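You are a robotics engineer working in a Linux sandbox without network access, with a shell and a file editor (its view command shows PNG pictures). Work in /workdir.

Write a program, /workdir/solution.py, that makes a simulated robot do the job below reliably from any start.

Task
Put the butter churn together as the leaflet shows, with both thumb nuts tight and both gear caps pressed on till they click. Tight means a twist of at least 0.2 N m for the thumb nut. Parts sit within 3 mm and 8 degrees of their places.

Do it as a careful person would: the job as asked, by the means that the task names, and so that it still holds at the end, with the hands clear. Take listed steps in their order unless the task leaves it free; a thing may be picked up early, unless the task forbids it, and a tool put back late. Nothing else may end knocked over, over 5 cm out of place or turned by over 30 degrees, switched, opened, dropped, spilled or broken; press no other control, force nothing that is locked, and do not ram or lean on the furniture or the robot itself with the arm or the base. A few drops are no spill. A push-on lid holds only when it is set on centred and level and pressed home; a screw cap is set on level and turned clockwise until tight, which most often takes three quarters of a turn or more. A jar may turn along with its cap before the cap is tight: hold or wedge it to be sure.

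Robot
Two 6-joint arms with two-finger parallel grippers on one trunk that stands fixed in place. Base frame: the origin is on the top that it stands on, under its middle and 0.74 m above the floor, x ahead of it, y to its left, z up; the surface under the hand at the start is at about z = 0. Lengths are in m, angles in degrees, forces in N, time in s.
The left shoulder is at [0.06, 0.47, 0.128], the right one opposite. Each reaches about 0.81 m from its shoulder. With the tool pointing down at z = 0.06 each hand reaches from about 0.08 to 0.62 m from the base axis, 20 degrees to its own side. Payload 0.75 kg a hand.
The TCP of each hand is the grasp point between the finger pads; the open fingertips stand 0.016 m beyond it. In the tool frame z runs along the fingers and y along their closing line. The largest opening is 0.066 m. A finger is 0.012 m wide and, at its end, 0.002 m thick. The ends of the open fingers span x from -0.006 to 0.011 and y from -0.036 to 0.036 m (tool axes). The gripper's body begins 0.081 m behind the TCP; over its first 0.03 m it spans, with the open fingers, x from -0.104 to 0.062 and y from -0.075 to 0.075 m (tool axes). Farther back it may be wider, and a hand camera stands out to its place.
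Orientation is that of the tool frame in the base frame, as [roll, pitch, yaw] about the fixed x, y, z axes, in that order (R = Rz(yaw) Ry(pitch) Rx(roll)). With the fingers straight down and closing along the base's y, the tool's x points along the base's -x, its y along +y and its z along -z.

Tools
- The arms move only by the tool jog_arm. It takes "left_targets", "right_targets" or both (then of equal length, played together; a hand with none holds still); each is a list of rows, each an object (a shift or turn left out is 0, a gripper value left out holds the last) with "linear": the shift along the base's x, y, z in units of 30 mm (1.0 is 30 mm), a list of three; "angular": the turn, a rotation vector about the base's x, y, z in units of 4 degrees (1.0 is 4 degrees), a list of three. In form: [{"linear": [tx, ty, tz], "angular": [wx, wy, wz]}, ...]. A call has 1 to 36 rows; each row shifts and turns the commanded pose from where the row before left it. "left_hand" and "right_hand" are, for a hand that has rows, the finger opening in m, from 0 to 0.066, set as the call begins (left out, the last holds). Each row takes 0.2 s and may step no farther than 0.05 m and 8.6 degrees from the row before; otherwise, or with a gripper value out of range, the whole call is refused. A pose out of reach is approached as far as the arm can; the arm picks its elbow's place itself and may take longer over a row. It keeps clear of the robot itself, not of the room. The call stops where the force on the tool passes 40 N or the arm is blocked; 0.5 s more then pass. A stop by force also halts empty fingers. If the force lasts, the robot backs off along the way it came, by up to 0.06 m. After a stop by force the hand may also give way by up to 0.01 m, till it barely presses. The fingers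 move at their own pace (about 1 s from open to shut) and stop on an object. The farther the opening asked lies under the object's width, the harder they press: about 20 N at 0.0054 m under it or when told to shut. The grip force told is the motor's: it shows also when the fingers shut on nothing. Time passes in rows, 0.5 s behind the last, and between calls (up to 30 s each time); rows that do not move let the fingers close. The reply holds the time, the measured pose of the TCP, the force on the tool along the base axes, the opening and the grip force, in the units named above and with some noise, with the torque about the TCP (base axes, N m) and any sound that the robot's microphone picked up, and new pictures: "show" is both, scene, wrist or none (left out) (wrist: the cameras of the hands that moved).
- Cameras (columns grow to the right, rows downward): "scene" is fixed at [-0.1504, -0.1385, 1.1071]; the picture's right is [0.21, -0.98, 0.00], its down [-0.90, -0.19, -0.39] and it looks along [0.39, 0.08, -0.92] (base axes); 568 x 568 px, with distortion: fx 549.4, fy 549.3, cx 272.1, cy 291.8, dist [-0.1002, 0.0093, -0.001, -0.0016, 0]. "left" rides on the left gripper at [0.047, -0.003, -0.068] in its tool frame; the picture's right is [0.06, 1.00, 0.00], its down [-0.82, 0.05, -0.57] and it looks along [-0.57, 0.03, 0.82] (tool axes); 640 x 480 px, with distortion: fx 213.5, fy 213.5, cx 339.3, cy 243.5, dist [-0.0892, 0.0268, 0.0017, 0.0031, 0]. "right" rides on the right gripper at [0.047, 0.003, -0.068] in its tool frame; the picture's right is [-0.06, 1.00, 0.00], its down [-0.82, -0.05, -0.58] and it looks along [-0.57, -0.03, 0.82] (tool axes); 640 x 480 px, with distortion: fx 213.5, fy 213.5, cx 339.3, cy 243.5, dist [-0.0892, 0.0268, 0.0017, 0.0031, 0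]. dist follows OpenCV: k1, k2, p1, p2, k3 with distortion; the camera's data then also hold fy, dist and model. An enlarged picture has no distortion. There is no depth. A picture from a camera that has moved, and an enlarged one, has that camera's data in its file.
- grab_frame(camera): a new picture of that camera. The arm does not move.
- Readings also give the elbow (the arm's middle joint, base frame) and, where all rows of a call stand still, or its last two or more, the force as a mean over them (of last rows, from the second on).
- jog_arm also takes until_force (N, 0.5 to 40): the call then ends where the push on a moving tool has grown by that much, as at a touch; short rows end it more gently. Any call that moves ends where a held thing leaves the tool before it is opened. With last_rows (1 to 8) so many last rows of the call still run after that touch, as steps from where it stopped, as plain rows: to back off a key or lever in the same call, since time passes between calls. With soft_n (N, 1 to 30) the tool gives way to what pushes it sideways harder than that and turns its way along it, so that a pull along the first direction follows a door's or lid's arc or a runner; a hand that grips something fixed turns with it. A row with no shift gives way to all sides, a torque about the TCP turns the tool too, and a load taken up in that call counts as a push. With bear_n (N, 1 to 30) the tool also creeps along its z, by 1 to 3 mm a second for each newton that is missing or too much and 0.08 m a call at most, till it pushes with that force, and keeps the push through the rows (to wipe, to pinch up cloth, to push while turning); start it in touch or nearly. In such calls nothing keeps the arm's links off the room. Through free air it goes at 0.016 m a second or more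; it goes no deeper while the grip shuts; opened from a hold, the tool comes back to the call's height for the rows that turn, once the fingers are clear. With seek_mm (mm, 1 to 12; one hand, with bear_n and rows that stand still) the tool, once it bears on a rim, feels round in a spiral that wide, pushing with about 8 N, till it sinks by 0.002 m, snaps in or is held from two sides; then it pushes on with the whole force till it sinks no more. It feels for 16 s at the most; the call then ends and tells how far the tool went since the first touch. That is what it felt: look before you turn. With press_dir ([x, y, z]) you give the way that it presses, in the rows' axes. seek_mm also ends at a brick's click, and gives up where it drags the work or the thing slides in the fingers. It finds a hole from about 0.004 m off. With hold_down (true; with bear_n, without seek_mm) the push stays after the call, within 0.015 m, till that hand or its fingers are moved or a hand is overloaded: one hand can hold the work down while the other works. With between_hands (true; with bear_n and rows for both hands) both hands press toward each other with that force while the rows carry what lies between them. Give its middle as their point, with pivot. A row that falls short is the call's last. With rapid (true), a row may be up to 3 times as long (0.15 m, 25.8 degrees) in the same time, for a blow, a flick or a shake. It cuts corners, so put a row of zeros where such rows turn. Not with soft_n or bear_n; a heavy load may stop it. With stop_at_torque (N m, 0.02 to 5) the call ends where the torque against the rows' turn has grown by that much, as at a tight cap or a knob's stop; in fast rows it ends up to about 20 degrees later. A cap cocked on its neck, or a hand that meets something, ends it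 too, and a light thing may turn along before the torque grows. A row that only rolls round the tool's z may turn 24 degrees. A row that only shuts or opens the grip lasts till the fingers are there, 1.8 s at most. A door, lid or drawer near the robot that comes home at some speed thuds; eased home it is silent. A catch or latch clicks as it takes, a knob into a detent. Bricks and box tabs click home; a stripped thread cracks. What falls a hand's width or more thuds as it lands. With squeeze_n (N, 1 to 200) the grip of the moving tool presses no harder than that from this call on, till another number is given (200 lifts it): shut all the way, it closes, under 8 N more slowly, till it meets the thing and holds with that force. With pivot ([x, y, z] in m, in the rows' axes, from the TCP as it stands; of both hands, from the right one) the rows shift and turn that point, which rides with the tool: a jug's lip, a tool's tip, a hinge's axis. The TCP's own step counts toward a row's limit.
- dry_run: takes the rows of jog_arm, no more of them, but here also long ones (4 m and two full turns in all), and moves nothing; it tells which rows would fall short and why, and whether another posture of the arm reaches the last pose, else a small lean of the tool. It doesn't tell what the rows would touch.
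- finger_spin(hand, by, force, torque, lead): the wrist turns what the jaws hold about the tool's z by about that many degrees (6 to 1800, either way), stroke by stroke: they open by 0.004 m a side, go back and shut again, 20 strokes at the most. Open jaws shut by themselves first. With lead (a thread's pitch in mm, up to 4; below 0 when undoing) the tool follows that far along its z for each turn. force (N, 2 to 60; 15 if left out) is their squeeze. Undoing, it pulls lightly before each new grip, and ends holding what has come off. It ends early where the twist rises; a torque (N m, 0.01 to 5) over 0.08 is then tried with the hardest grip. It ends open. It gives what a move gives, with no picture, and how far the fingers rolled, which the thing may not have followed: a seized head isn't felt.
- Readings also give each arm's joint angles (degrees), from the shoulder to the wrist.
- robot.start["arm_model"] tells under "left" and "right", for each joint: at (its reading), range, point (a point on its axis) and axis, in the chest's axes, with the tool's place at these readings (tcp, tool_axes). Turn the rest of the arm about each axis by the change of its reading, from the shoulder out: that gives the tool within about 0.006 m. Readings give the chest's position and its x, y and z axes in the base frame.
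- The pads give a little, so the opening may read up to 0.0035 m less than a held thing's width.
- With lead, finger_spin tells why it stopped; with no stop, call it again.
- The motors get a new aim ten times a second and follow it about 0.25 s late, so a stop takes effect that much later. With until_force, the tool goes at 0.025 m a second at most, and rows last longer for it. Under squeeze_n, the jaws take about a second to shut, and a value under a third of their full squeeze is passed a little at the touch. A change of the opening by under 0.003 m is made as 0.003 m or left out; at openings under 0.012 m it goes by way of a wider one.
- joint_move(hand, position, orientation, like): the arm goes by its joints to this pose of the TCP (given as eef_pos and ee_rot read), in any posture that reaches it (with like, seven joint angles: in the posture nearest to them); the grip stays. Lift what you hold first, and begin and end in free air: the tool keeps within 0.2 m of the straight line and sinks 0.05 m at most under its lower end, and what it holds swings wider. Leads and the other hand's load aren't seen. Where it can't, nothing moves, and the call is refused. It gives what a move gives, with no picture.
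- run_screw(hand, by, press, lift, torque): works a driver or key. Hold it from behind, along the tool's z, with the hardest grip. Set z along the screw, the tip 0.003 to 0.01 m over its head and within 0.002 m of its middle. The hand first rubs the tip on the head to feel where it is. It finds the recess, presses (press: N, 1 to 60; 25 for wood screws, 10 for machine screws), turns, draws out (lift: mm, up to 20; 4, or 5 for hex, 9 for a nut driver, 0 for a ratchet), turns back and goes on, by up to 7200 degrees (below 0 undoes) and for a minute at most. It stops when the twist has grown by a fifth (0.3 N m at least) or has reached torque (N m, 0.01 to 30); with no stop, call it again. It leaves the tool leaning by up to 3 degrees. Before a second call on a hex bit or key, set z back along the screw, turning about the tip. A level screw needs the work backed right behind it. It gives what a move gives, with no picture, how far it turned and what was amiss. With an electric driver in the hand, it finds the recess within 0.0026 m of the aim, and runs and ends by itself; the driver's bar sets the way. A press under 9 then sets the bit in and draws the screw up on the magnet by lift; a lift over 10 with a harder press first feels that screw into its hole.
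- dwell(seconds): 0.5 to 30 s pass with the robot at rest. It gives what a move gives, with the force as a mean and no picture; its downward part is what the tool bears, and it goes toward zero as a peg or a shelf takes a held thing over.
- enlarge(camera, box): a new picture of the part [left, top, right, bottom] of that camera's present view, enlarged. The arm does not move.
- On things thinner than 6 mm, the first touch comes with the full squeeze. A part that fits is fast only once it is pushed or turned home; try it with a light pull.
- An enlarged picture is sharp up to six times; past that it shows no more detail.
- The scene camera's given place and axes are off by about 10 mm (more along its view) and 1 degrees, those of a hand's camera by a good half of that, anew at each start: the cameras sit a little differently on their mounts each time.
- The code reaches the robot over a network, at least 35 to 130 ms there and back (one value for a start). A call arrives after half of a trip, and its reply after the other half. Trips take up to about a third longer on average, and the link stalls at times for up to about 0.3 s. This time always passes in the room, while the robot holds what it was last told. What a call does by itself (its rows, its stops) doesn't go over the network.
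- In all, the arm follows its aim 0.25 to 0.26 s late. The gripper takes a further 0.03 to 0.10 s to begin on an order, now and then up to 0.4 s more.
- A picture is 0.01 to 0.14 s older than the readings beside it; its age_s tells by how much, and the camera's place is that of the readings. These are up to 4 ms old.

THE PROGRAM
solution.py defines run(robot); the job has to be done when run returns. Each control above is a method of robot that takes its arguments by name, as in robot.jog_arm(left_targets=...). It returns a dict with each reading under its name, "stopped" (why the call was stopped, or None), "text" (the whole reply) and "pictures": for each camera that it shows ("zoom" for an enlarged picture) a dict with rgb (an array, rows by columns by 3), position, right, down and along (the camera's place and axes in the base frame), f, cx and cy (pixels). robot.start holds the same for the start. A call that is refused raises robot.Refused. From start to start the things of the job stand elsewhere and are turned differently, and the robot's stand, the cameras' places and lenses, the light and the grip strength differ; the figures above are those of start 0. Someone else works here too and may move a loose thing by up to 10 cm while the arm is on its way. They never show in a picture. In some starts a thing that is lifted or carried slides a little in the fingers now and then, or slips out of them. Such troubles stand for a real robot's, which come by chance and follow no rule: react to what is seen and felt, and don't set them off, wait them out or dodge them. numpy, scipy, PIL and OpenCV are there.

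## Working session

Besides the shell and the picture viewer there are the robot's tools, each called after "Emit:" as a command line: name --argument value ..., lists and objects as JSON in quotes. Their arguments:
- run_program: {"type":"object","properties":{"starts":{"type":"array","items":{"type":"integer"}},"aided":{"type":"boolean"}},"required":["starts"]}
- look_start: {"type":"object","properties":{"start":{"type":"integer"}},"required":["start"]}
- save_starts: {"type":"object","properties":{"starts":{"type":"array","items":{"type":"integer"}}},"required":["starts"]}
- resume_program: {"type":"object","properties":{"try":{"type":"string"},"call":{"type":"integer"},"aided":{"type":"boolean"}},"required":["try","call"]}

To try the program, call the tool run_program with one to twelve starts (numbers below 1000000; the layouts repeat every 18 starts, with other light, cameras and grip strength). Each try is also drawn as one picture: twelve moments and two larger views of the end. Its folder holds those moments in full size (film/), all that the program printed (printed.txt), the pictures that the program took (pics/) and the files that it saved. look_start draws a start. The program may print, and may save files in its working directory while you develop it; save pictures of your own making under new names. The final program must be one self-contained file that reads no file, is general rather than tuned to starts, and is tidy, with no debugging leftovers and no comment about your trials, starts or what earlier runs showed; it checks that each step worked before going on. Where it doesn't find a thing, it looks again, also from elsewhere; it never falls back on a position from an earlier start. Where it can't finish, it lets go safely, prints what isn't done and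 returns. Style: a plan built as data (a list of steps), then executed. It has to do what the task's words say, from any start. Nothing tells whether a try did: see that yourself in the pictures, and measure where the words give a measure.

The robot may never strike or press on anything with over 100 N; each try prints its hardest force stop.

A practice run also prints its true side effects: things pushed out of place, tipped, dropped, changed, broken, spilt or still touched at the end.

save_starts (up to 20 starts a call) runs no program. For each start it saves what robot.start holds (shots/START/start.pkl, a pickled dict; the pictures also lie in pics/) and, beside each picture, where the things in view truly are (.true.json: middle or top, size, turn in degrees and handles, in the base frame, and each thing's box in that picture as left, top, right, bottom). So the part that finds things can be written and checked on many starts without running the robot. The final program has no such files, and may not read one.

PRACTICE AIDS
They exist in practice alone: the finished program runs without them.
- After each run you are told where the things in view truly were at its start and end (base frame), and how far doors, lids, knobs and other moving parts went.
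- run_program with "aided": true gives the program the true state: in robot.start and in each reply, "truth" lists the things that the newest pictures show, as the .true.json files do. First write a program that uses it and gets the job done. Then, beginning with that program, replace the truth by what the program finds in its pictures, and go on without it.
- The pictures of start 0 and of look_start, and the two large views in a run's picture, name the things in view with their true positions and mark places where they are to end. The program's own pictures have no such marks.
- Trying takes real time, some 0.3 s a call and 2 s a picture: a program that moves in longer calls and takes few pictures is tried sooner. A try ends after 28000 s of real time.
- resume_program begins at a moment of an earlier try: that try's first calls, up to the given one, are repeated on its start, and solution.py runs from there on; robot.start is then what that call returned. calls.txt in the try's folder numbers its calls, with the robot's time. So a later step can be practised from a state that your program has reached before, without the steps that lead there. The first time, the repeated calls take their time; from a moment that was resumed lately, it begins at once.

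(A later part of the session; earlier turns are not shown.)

View /tmp/m109.png

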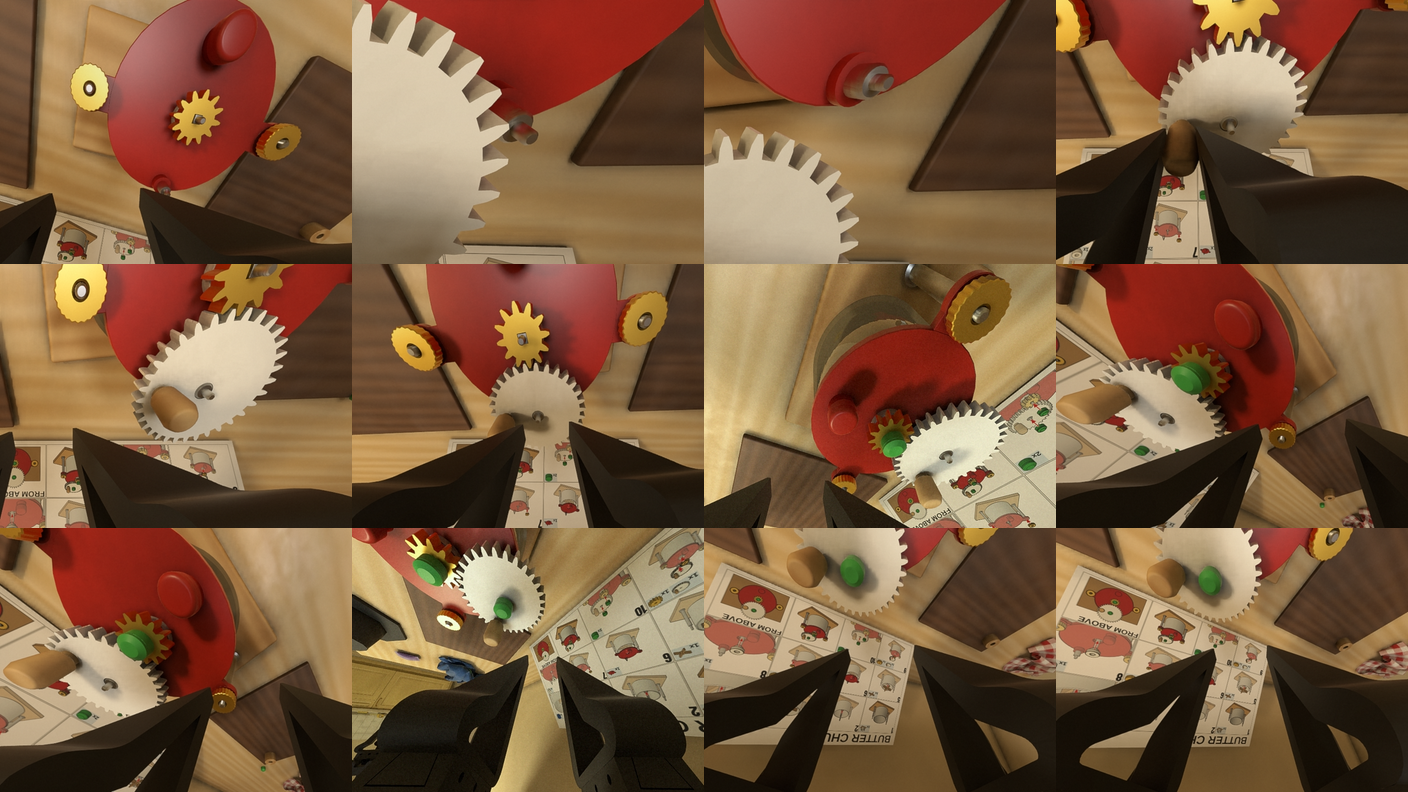

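```bash
cd /workdir && md5sum solution.py keep/v1.py && wc -l solution.py src/*.py && ls runs | tail -15 && cat src/90_job.py
```

```text
2e5ae975dd36c556e677d54adfffd901  solution.py
2e5ae975dd36c556e677d54adfffd901  keep/v1.py
  2488 solution.py
   115 src/00_head.py
   184 src/10_shape.py
   213 src/20_view.py
   179 src/30_parts.py
   279 src/40_arm.py
   136 src/50_calibrate.py
   172 src/60_scene.py
   231 src/70_measure.py
   232 src/72_search.py
   179 src/75_ways.py
   205 src/80_hands.py
   272 src/85_steps.py
    91 src/90_job.py
  4976 total
036_start83
036_start87
036_start88
037_start80
038_start80
039_start100
039_start101
039_start102
039_start103
039_start104
039_start105
039_start106
039_start107
039_start108
039_start109


# ---------------------------------------------------------------- the job

@dataclass(eq=False)
class Step:
    words: str
    action: object
    seat: Seat


NUT_LEVEL = LID_LEVEL + LID_THICKNESS - 0.8
LEFT_POST = Seat(NUT, STAND, (-POST_SPAN, 0, NUT_LEVEL), 18.5, proud=11)
RIGHT_POST = Seat(NUT, STAND, (POST_SPAN, 0, NUT_LEVEL), 18.5, proud=11)
SHAFT_PIN = Seat(CAP, SHAFT, (0, 0, 122), 8)
AXLE_PIN = Seat(CAP, LID, (*AXLE, 28), 8)

PLAN = [
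    Step("stand the shaft in the jar's bearing", put_on, Seat(SHAFT, STAND, (0, 0, BEARING_TOP - 20), 20)),
    Step("slide a paddle onto the shaft", put_on, Seat(PADDLE, SHAFT, (0, 0, 24), 106, drop=28)),
    Step("slide the spacer onto the shaft", put_on, Seat(SPACER, SHAFT, (0, 0, 46), 84, drop=24)),
    Step("slide the other paddle onto the shaft", put_on, Seat(PADDLE, SHAFT, (0, 0, 60), 70, drop=12)),
    Step("set the lid onto the posts", put_on, Seat(LID, STAND, (0, 0, LID_LEVEL), 24.5)),
    Step("set a thumb nut onto the left post", put_on, LEFT_POST),
    Step("tighten the left thumb nut", tighten, LEFT_POST),
    Step("set the other thumb nut onto the right post", put_on, RIGHT_POST),
    Step("tighten the right thumb nut", tighten, RIGHT_POST),
    Step("slide the bushing into the lid", put_on, Seat(BUSHING, SHAFT, (0, 0, 92.2), 37.8, proud=6)),
    Step("set the small gear onto the shaft", put_on, Seat(GEAR, SHAFT, (0, 0, 108.6), 21.4)),
    Step("set the crank wheel onto the lid's axle", put_on, Seat(WHEEL, LID, (*AXLE, BOSS_TOP), 22.8)),
    Step("set a gear cap onto the shaft", put_on, SHAFT_PIN),
    Step("press the shaft's cap home", press, SHAFT_PIN),
    Step("set the other gear cap onto the axle", put_on, AXLE_PIN),
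    Step("press the axle's cap home", press, AXLE_PIN),
]
DOUBTS_FOR_A_STEP, SETBACKS_FOR_A_STEP, SETBACKS_IN_ALL, BUMPS_IN_ALL = 3, 12, 30, 3


def free_hands(scene, seat):
    """Sets down what a hand holds, and draws a hand that is at work up and away."""
    for arm in scene.arms:
        if arm.load:
            put_aside(scene, arm, seat)
        elif scene.travel_room(arm, arm.tool, scene.obstacles()) < 12:
            let_go(arm, arm.tool[2, 3] + 40)


def open_steps(scene, done):
    """The steps still to do; a part that has come off has to be put on again."""
    return [step for step in PLAN if step not in done or step.seat not in scene.seated]


def run(robot):
    scene, done, setbacks, bumps, lost = Scene(robot), [], [], 0, True
    while steps := open_steps(scene, done):
        step = steps[0]
        if setbacks.count(step) >= SETBACKS_FOR_A_STEP or len(setbacks) >= SETBACKS_IN_ALL or bumps >= BUMPS_IN_ALL:
            break
        try:
            free_hands(scene, step.seat)
            if lost:
                survey(scene, [seat.kind for seat in {later.seat for later in steps} - {*scene.seated}])
            lost = False
            step.action(scene, step.seat)
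            done.append(step)
            scene.misses, scene.stalls = [], []
            print(f"done: {step.words}")
        except (Setback, robot.Refused) as trouble:
            print(f"setback ({step.words}): {trouble}")
            setbacks.append(step)
            bumps += isinstance(trouble, Bump)
            lost = lost or isinstance(trouble, Lost)
            if isinstance(trouble, Doubt) and setbacks.count(step) >= DOUBTS_FOR_A_STEP:
                done.append(step)
                print(f"not proven: {step.words}")
    finish(scene, steps)


def finish(scene, steps):
    """Empties and parks the hands, and tells what is not done."""
    for attempt in range(5):
        with suppress(Setback, scene.robot.Refused):
            for arm in scene.arms:
                if arm.load and attempt >= 2:
                    set_down_at_once(arm)
            free_hands(scene, (steps or PLAN)[0].seat)
            for arm in scene.arms:
                scene.park(arm)
            break
    for step in steps:
        print(f"not done: {step.words}")
```

```bash
cd /workdir && cat src/85_steps.py
```

```text
# ---------------------------------------------------------------- putting a part on

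SHAFT_PLAY, SEEMS_DOWN = 5, 3.8


@dataclass(eq=False)
class Seat:
    """The place of a part, `at` a point of its host. The part meets its guide `entry` mm above that
    and may be let go up to `drop` mm above it, to slide home by its weight. Till it is fastened it
    may stand `proud` by so many mm."""

    kind: Kind
    host: Kind
    at: tuple
    entry: float
    drop: float = 0
    proud: float = 5

    def place(self, scene):
        """The seat, on the plumb line through the guide's mouth."""
        host = scene.fitted(self.host)[0].place
        spin = heading(host) + (meshing(scene) if self.kind is WHEEL else 0)
        return pose(apply(host, self.at + self.entry * Z) - self.entry * Z) @ turn(Z, spin)

    def ends(self, place):
        return [(drop / 8, shift(z=drop) @ place @ turn(Z, spin), self.entry + 10 - drop)
                for spin in range(0, 360, self.kind.period or 15) for drop in {0, self.drop / 2, self.drop}]


def meshing(scene):
    """By how many degrees the crank wheel has to be turned on the lid to mesh with the small gear."""
    gear, lid = (heading(scene.fitted(kind)[0].place) for kind in (GEAR, LID))
    return -wrapped(gear - lid, GEAR.ripple) * WHEEL.ripple / GEAR.ripple


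def measure_guide(scene, arm, seat, hover):
    """Measures the churn, and the part that bears the guide, by close looks at the guide's mouth."""
    stand, host = scene.fitted(STAND)[0], scene.fitted(seat.host)[0]
    mouth = apply(seat.place(scene), (seat.entry - 5) * Z)
    views = stereo(scene, arm, hover, churn_shape(scene), stand.place, [mouth], 32)
    measure_churn(scene, views, 0.3, 8)
    if host is not stand:
        prior = firmness(0.4, 0.3, 1, 5) if host.kind is SHAFT else firmness(0.6, 0.3, 0.2, 0.3)
        host.place = measure_fitted(scene, views, host, [host.place], prior, 2).place


def bring(scene, arm, seat):
    """Brings the held part above its guide and measures both. Gives the part's turn on its seat,
    and the height above the seat at which it may be let go."""
    thing, place = arm.load, seat.place(scene)
    cost, end = Planner(scene, thing).best_end(arm, thing.grip, seat.ends(place))
    if cost == np.inf:
        raise Setback(f"the {thing.kind.name} sits askew in the fingers")
    within = inverse(place) @ end
    spin, drop = pose(axes=within), within[2, 3]
    stand = scene.fitted(STAND)[0]

    def hover_at(height):
        tool = seat.place(scene) @ spin @ inverse(thing.grip)
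        tool = arm.raised(tool, tool[2, 3] + height)
        scene.travel(arm, tool)
        return tool

    if thing.kind is SHAFT:
        hover = hover_at(STUD_TOP + 10 - place[2, 3])
        measure_churn(scene, stereo(scene, arm, hover, STAND.shape, stand.place, [stand.middle], 100), 2, 15)
    hover = hover_at(seat.entry + 28)
    measure_load(arm)
    if thing.kind is not LID:
        measure_guide(scene, arm, seat, hover)
    hover_at(seat.entry + 28)
    return spin, drop


def square_up(scene, arm):
    """Turns the held part, and with it the shaft, square to the stand. The turn goes on by the
    play between the two and comes back."""
    shaft, tool, part = scene.fitted(SHAFT)[0], arm.tool, arm.tool @ arm.load.grip
    square = heading(scene.fitted(STAND)[0].place)
    askew, own = (wrapped(heading(place) - square, 90) for place in (shaft.place, part))
    if max(abs(askew), abs(own)) > 2.5:
        for beyond in np.sign(askew) * SHAFT_PLAY * np.array([1, 1, 0, 0]):
            arm.go(pose(part[:3, 3]) @ turn(Z, -own - beyond) @ pose(-part[:3, 3]) @ tool, 2)
        shaft.place = shaft.place @ turn(Z, -askew)


def lower(scene, arm, seat):
    """Lowers the held part on its guide. Where it catches, it is wiggled, or lifted a little and
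    tried again a shade to the side."""
    kind = seat.kind
    spin, drop = bring(scene, arm, seat)
    place, height = seat.place(scene) @ spin, seat.entry + 4
    offsets = (0, 0), (0, 0), *polar(1.1, np.array([0, 120, 240])), *polar(1.8, np.array([60, 180, 300]))
    for offset, phase in zip(offsets, (0, 1.5, -1.5, 3, -3, 4.5, -4.5, 0)):
        if not measure_load(arm):
            raise Setback(f"the {kind.name} cannot be made out in the fingers")
        descent = Descent(arm, shift(*offset) @ place @ turn(Z, phase * (kind is WHEEL)) @ inverse(arm.load.grip))
        slack = min(arm.slack(shift(z=level) @ descent.goal) for level in (height, drop))
        if slack < 0 or angle_between(arm.tool[:3, 2], descent.goal[:3, 2]) > 12:
            raise Setback(f"the {kind.name} has tipped in the fingers")
        descent.approach(height, 0.7)
        descent.sink(max(height - 8, drop), 2)
        for degrees in (0, 7, 14) if kind.period == 90 else (0,):
            if degrees:
                descent.wiggle(place[:3, 3], degrees)
            if descent.sink(drop or -1.5, 3.5) or descent.height < drop + seat.proud:
                descent.ease()
                if kind in (PADDLE, GEAR):
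                    square_up(scene, arm)
                if kind in (LID, WHEEL) and measure_load(arm) and arm.load.tilt > 7:
                    raise Setback(f"the {kind.name} has caught and tipped in the fingers")
                return
        height = descent.height + 3
        descent.ease(9)
    raise Setback(f"the {kind.name} does not go on")


def inspect(scene, arm, seat, thing):
    """Looks at the part. Gives its height above its seat, which is endless if it is not on its
    guide, and its place."""
    kind, stand = thing.kind, scene.fitted(STAND)[0]

    def home():
        place = seat.place(scene)
        return place @ turn(Z, heading(inverse(place) @ thing.place))

    views = stereo(scene, arm, arm.raised(arm.tool, churn_top(scene) + 35), kind.shape, home(),
                   [apply(home(), kind.middle)], max(1.15 * kind.size + 10, 35))
    overview = arm.picture(apply(stand.place, 100 * Z), 110)
    measure_churn(scene, [overview, *views], 2, 10, [] if thing.fitted else [(kind.shape, home())])
    heights = np.linspace(0, seat.entry, 2 + int(seat.entry / 8))
    guesses = [guess for height in heights for guess in spun(kind, shift(z=height) @ home())]
    found = measure_fitted(scene, views, thing, guesses, firmness(1.5, 5, 2, 5), 0)
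    miss, tilt = difference(home(), found.place), angle_between(found.place[:3, 2], Z)
    guided = found.score > 0.3 and np.linalg.norm(miss[:2]) < 2.8 and tilt < 6 and miss[2] > -4
    return miss[2] if guided else np.inf, found.place


def check(scene, seat, arm=None):
    """Makes sure that the part is on its guide, if need be by a second look from another side.
    Tells whether it is all the way down."""
    thing = scene.seated[seat]
    for _ in range(2):
        if arm is None:
            point = np.r_[seat.place(scene)[:2, 3], churn_top(scene) + 45]
            tools = [tool for tool in overlooking(point) if all(twist(tool, other.tool) > 35 for other in scene.arms)]
            arm, hover = Planner(scene, thing).best_pose(tools, 0, 66)
            scene.travel(arm, hover, 66)
        height, place = inspect(scene, arm, seat, thing)
        if height < seat.proud:
            down = height < SEEMS_DOWN
            thing.place = pose(place[:3, 3] - down * height * Z) @ turn(Z, heading(place))
            thing.fitted, thing.seen_by = True, arm
            return down
        arm = None
    thing.place, thing.fitted, thing.seen_by = place, False, None
    del scene.seated[seat]
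    raise Setback(f"the {thing.kind.name} is not on its seat")


def put_on(scene, seat):
    """Takes a part, puts it on its guide and sees that it has gone down."""
    if seat in scene.seated:
        return check(scene, seat)
    if not scene.loose(seat.kind):
        raise Lost(f"no {seat.kind.name} is to be seen")
    arm = fetch(scene, seat)
    thing, clicks = arm.load, arm.clicks
    scene.stalls.append((arm, seat.place(scene)))
    try:
        lower(scene, arm, seat)
    except Lost:
        if arm.load or np.linalg.norm((thing.place - seat.place(scene))[:2, 3]) > 12:
            raise
    scene.seated[seat] = thing
    let_go(arm, max(churn_top(scene), apply(thing.place, seat.kind.height * Z)[2]) + 35)
    thing.clicked = arm.clicks > clicks
    check(scene, seat, arm)


# ---------------------------------------------------------------- fastening

def come_above(scene, seat, tools, jaws):
    """Brings the handiest arm above one of the tool poses, which are given from the part's origin.
    Gives the descent to that pose."""
    thing = scene.seated[seat]
    arm, tool = Planner(scene, thing).best_pose([pose(thing.place[:3, 3]) @ tool for tool in tools], 30, jaws)
    scene.stalls.append((arm, tool))
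    tool = pose(-thing.place[:3, 3]) @ tool
    if thing.seen_by is not arm:
        scene.travel(arm, pose(thing.place[:3, 3] + 30 * Z) @ tool, 50)
        check(scene, seat, arm)
    scene.travel(arm, pose(thing.place[:3, 3] + 25 * Z) @ tool, jaws)
    thing.seen_by = None
    return Descent(arm, pose(thing.place[:3, 3]) @ tool)


NUT_PINCH, WRIST_END, PROOF_STROKE, LAST_STROKE = 20 * Z, 166, 36, 20
FIRST_TWIST, PROOF_TWISTS = 0.15, (0.28, 0.28, 0.27, 0.26, 0.25, 0.24, 0.23, 0.22, 0.21, 0.21)


def pinch_nut(scene, arm, nut, firmly):
    """Winds the open hand back well above the lid, centres it on the nut by sight and shuts it. The
    nut is on the wrist's axis or, to be held firmly, in the middle of the pads."""
    arm.grip(NUT.width + 12)
    arm.go(pose(nut.place[:3, 3] + NUT_PINCH + 5 * Z, arm.tool), 10)
    arm.roll(-WRIST_END - arm.spin, 22)
    view = arm.picture(nut.middle, 30)
    found = best_fit([view], NUT.shape, spun(NUT, nut.place), firmness(3, 1.5, 0.5, 8), 10)
    if found.score < 0.4:
        raise Setback("the thumb nut is not to be seen between the fingers")
    move_churn(scene, shift(*(found.place - nut.place)[:2, 3]) @ scene.fitted(STAND)[0].place)
    nut.place = pose(found.place[:3, 3]) @ turn(Z, heading(found.place))
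    tool = upright(nut.place[:3, 3] + NUT_PINCH, heading(arm.tool @ turn(Y, 180)))
    arm.settle(tool @ shift(x=-PAD[0] if firmly else -0.5), 1.2)
    arm.grip(0)
    if abs(arm.opening - NUT.width) > 5:
        raise Setback("the fingers did not shut on the thumb nut")


def tighten(scene, seat):
    """Runs the nut down in long strokes, which also draw the stand back to where it stood. Once the
    nut resists, it gets short slow strokes, till it has twice taken more than the twist that makes
    it tight; less is asked each time that the fingers slip. Two last strokes without a stop give
    it all the twist that the fingers can."""
    tools = [upright(NUT_PINCH, azimuth) for azimuth in range(-180, 180, 30)]
    descent = come_above(scene, seat, tools, NUT.width + 12)
    arm, nut, home = descent.arm, scene.seated[seat], descent.goal
    descent.approach(12, 1.5)
    descent.sink(1, 6)
    asked, proofs, resists = list(PROOF_TWISTS), 0, False
    for stroke in range(30):
        if proofs == 2 or not asked:
            break
        pinch_nut(scene, arm, nut, resists)
        if resists:
            resists = arm.roll(PROOF_STROKE, 2, stop_at_torque=asked.pop(0))
            proofs += resists
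        else:
            way = np.r_[limited((home - nut.place)[:2, 3], 4), -1 if stroke else -5]
            resists = arm.roll(WRIST_END - arm.spin, 10, way, stop_at_torque=FIRST_TWIST)
    for _ in range(2):
        pinch_nut(scene, arm, nut, True)
        arm.roll(LAST_STROKE, 2)
    let_go(arm, churn_top(scene) + 35)
    if not check(scene, seat, arm):
        raise Setback("the thumb nut is not yet down")
    if not proofs:
        raise Doubt("the thumb nut was not felt to be tight")


def press(scene, seat):
    """Presses on the cap with the shut fingertips, harder each time, till it clicks."""
    tools = [upright(CAP.height * Z, azimuth, lean) @ pose(-FINGERTIP)
             for azimuth in range(-180, 180, 15) for lean in (0, 10, 20)]
    descent = come_above(scene, seat, tools, 0)
    arm, cap, clicks = descent.arm, scene.seated[seat], descent.arm.clicks
    descent.approach(4, 0.8)
    if descent.sink(-seat.proud, patience=6):
        raise Setback("the fingertips did not meet the gear cap")
    for force in (13, 18) if cap.clicked else (13, 18, 24):
        if arm.clicks == clicks:
            arm.hold(15, bear_n=force, press_dir=[0, 0, -1])
    arm.back_off()
    let_go(arm, churn_top(scene) + 35)
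    cap.clicked |= arm.clicks > clicks
    arm.grip(40)
    check(scene, seat, arm)
    if not cap.clicked:
        raise Doubt("the gear cap was not heard to click")
```

```bash
cd /workdir && ls runs/039_start109 | head; cat runs/039_start109/printed.txt | tail -30; cat src/30_parts.py
```

```text
calls.txt
film
film.png
pics
printed.txt
solution.py
done: stand the shaft in the jar's bearing
done: slide a paddle onto the shaft
done: slide the spacer onto the shaft
done: slide the other paddle onto the shaft
done: set the lid onto the posts
done: set a thumb nut onto the left post
done: tighten the left thumb nut
done: set the other thumb nut onto the right post
done: tighten the right thumb nut
setback (slide the bushing into the lid): the bushing is not where it was seen
done: slide the bushing into the lid
setback (set the small gear onto the shaft): the small gear is not where it was seen
setback (set the small gear onto the shaft): the small gear is not where it was seen
done: set the small gear onto the shaft
done: set the crank wheel onto the lid's axle
done: set a gear cap onto the shaft
done: press the shaft's cap home
done: set the other gear cap onto the axle
done: press the axle's cap home


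# ---------------------------------------------------------------- the gripper and the things

FINGER_EDGE = [(15.19, 14.67, -14), (9.15, 1.49, 16), (9.15, -0.08, 16), (-0.85, -0.08, 16), (-11.43, 2.89, -14)]
FINGER = [(16, (-0.85, 9.15), (-0.08, 1.49)), (-14, (-11.43, 15.19), (2.89, 14.67)), (-36, (-20, 20), (5, 25)),
          (-50, (-28, 30), (6, 29)), (-78, (-28, 30), (6, 29))]
GRIPPER_BODY = [Hull([*product((-24, 24), (-77, 77), [-76]), *product((-35, 35), (-77, 77), [-100, -114])]),
                Hull(product((24, 64), (-13, 13), (-100, -68))),
                Hull(product((-118, -35), (-24, 24), (-148, -99))),
                Hull(product((-38, 38), (-38, 38), (-225, -112)))]
PAD, FINGERTIP = np.array([3, 0, 13]), np.array([4.15, 0, 16])
ARM_LINK = Hull(product((-20, 320), (-35, 35), (-35, 35)))


def finger_points(points, opening):
    return [(np.array(points) + Y * opening / 2) * [1, side, 1] for side in (1, -1)]


@lru_cache(maxsize=None)
def fingers(opening):
    levels = [list(product(xs, ys, [z])) for z, xs, ys in FINGER]
    return [Hull(points) for part in (levels[:3], levels[2:]) for points in finger_points(sum(part, []), opening)]


def finger_edges(opening):
    left, right = finger_points(FINGER_EDGE, opening)
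    return Shape(1.0).wire(left).wire(right)


BOARD_HEIGHT = 12.0
BOARD_SIZES = {"dasher board": (260, 240), "lid board": (260, 280)}
BOARDS = {name: Shape(5).prism([rectangle(*size)], 0, BOARD_HEIGHT, 2) for name, size in BOARD_SIZES.items()}
HOLDER, HOLDER_FLOOR = (-85, 75), 16.0
HOLDER_SHAPE = Shape(3).turned([(16, BOARD_HEIGHT), (16, 36)], [(5, HOLDER_FLOOR), (5, 36)], at=HOLDER)

PLATE_SIZE, PLATE_TOP, BEARING_TOP, JAR_TOP, STUD_TOP, POST_SPAN = (200, 140), 17.5, 46.0, 119.2, 144.5, 78.0
LID_LEVEL, LID_THICKNESS, KNOB, AXLE, BOSS_TOP = 121.5, 6.5, (0, -43), (0, 55), 15.3


def stand_shape():
    bearing = Shape(1.5).turned([(12, 24, 0, 0.3), (12, BEARING_TOP, 0.3)], [(4.9, 24), (4.9, BEARING_TOP)])
    stud = [(2.8, JAR_TOP), (2.8, STUD_TOP, 0.8)]
    post = Shape(2).turned([(9, PLATE_TOP), (9, 22.5), (5.4, 22.5), (5.4, JAR_TOP), *stud])
    jar = Shape(5).turned([(59.8, PLATE_TOP), (59.8, JAR_TOP)], [(56, 24), (56, JAR_TOP)], solid=False)
    plate = Shape(5).prism([rectangle(*PLATE_SIZE)], 0, PLATE_TOP, 2.5)
    return (plate.joined(bearing, weight=2).joined(jar, weight=0.4)
            .joined(post, shift(POST_SPAN)).joined(post, shift(-POST_SPAN)))


def shaft_shape():
    return (Shape(1.5).turned([(4, 0, 1.5), (4, 20), (10.5, 20), (10.5, 24)])
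            .prism([rectangle(7.9, 7.9)], 24, 85)
            .turned([(4, 85), (4, 108.6, 0.5)])
            .prism([rectangle(5.3, 5.3)], 108.6, 122)
            .turned([(2.2, 122), (2.2, 130, 1.5)]))


def paddle_shape():
    shape = Shape(2.5).prism([polar(12.1, np.arange(24) * 15), rectangle(8.7, 8.7)[::-1]], 0, 22)
    for quarter in range(4):
        shape = shape.joined(Shape(2.5).prism([rectangle(38, 7) + [27, 0]], 0, 22, 1), turn(Z, 90 * quarter))
    return shape


def spacer_shape():
    return Shape(1.5).turned([(11.4, 0, 0, 0), (12, 0.6), (12, 13.4), (11.4, 14, 0, 0.3)],
                             [(6.2, 0), (6.2, 13), (7.2, 14)])


def lid_shape():
    top = LID_THICKNESS
    shape = Shape(3).turned([(63.25, 0), (63.25, top, 0.7)], [(8.5, 0), (8.5, top - 0.8), (9.3, top)])
    for x in (77.5, -77.5):
        ear = Shape(2).turned([(13.25, 0), (13.25, top, 0.5)], [(3.7, 0), (3.7, top - 1), (4.7, top)], at=(x, 0))
        shape = shape.joined(ear.prism([rectangle(14, 22.75) + [x - np.sign(x) * 14, 0]], 0, top - 0.3))
    knob = Shape(2).turned([(10, top), (10, top + 8, 0, 0), (11, top + 8, 0, 0), (11, 29.5, 3)], at=KNOB)
    axle = Shape(1).turned([(8, top), (8, BOSS_TOP), (4.9, BOSS_TOP), (4.9, 28, 1), (2.2, 28), (2.2, 36, 1)], at=AXLE)
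    return shape.joined(knob).joined(axle)


def nut_shape():
    body, face = (polar(np.tile([radius, radius - 0.85], 24), np.arange(48) * 7.5) for radius in (13.6, 13.05))
    return (Shape(1.5).prism([body], 4.2, 13.35, upright=False, weight=0.7, gap=rectangle(10, 10))
            .prism([face], 13.35, 14, upright=False, foot=0, gap=rectangle(10, 10))
            .turned([(8.5, 0, 0.5), (8.5, 4.2, 0, 0), (7.5, 4.2, 0, 0), (7.5, 14, 0, 0)],
                    [(3.45, 0), (3.45, 13), (4.45, 14)]))


def bushing_shape():
    return Shape(1.5).turned([(8, 0, 0.5), (8, 8.5, 0, 0), (12.5, 8.5), (12.5, 15.5), (12, 16, 0, 0.3)],
                             [(4.3, 0), (4.3, 15.3), (5, 16)])


def wheel_shape():
    teeth = toothed(32, [(37.2, 1.97), (40, 1.66), (42.35, 0.65)])
    disc = Shape(2.5).prism([teeth, polar(5.3, -np.arange(24) * 15)], 0, 12, upright=False)
    handle = Shape(2).turned([(5.5, 12), (5.5, 17, 0, 0), (8.5, 20, 2), (9.1, 46, 4)], at=(27.5, 0))
    return handle.joined(disc, turn(Z, 360 / 64))


def gear_shape():
    teeth = toothed(12, [(12.2, 1.93), (15.08, 1.54), (17.27, 0.62)])
    return Shape(1.5).prism([teeth, rectangle(5.94, 5.94)[::-1]], 0, 12, upright=False)


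def gear_hole_shape():
    shape = Shape(0.5).prism([rectangle(24, 24), rectangle(5.94, 5.94)[::-1]], 0, 12, upright=False)
    shape.edges = shape.edges[np.linalg.norm(shape.edges[:, :2], axis=1) < 6]
    return shape


def cap_shape():
    groove = [(8.5, 8.15, 0, 0.6), (8.25, 8.55, 0, 0), (8.5, 8.95, 0, 0.6)]
    bore = [(3.5, 0, 0, 0.5), (2.3, 1), (2.3, 9, 0, 0), (0, 9, 0, 0), (0, 13.9, 0, 0)]
    return Shape(1.0).turned([(8.5, 0, 0.5), *groove, (8.5, 10.85), (5, 13.9)], bore)


@dataclass(eq=False)
class Kind:
    """A kind of part, with its origin under its middle.

    It fits the same after a turn by `period` degrees (0: any turn), its finest pattern repeats after
    `ripple` degrees, and it may be found tipped by up to `tumble` degrees (90: both faces are alike).
    It is pinched at `grip`, where it is `width` wide, from one of the `azimuths`.
    """

    name: str
    shape: Shape
    hue: str = "wood"
    period: float = 0
    ripple: float = 0
    tumble: float = 180
    grip: tuple = (0, 0, 7)
    width: float = 0
    azimuths: tuple = tuple(range(0, 360, 15))

    def __post_init__(self):
        self.balls = self.shape.balls()
        rims = self.shape.edges[self.shape.edges[:, 6:12].any(1)]
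        points, roundings = rims[:, :3], rims[:, 12:13]
        self.height = np.max(points[:, 2:] + roundings)
        self.radius = np.linalg.norm(points[:, :2], axis=1).max()
        self.middle = self.height / 2 * Z
        self.size = np.hypot(self.radius, self.height / 2)
        directions = unit(list(product((-2, -1, 0, 1, 2), (-2, -1, 0, 1, 2), (-2, 0, 2))))
        farthest = np.argmax(points @ directions.T + roundings, 0)
        self.hull = Hull(points[farthest] + roundings[farthest] * directions)

    def turned(self, axes):
        """The part after that turn about its middle."""
        return pose(self.middle) @ axes @ pose(-self.middle)

    def alike(self, place, reference):
        """Of the places that look the same as that one, the nearest to the reference."""
        if self.tumble == 90 and place[:3, 2] @ reference[:3, 2] < 0:
            place = place @ self.turned(turn(X, 180))
        spin, step = heading(inverse(place) @ reference), self.period or self.ripple
        return place @ turn(Z, step * round(spin / step) if step else spin)


STAND = Kind("stand", stand_shape(), period=180, ripple=180)
JAR_BALLS = [(*polar(58.3, angle), z, 2) for angle in range(0, 360, 8) for z in (45, 70, 95)]
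STAND.balls = np.vstack([STAND.balls, JAR_BALLS])
SHAFT = Kind("shaft", shaft_shape(), period=90, ripple=90, grip=(0, 0, 102), width=8)
PADDLE = Kind("paddle", paddle_shape(), period=90, ripple=90, tumble=90, grip=(0, 0, 17), width=24.2,
              azimuths=(45, 135, 225, 315))
SPACER = Kind("spacer", spacer_shape(), "blue", tumble=90, width=24)
LID = Kind("lid", lid_shape(), "red", period=360, ripple=360, tumble=20, grip=(*KNOB, 18), width=22,
           azimuths=(240, 255, 270, 285, 300))
NUT = Kind("thumb nut", nut_shape(), "brass", ripple=15, grip=(0, 0, 6), width=26.5)
BUSHING = Kind("bushing", bushing_shape(), "white", grip=(0, 0, 13), width=25)
WHEEL = Kind("crank wheel", wheel_shape(), "white", period=360, ripple=11.25, tumble=20, grip=(27.5, 0, 30), width=18,
             azimuths=tuple(range(-90, 105, 15)))
GEAR = Kind("small gear", gear_shape(), "brass", period=90, ripple=30, tumble=90, grip=(0, 0, 6.5), width=33.5,
            azimuths=tuple(range(15, 360, 30)))
CAP = Kind("gear cap", cap_shape(), "green", grip=(0, 0, 6.5), width=17)
GEAR_HOLE = gear_hole_shape()
LOOKALIKES = (NUT, GEAR, BUSHING)
```

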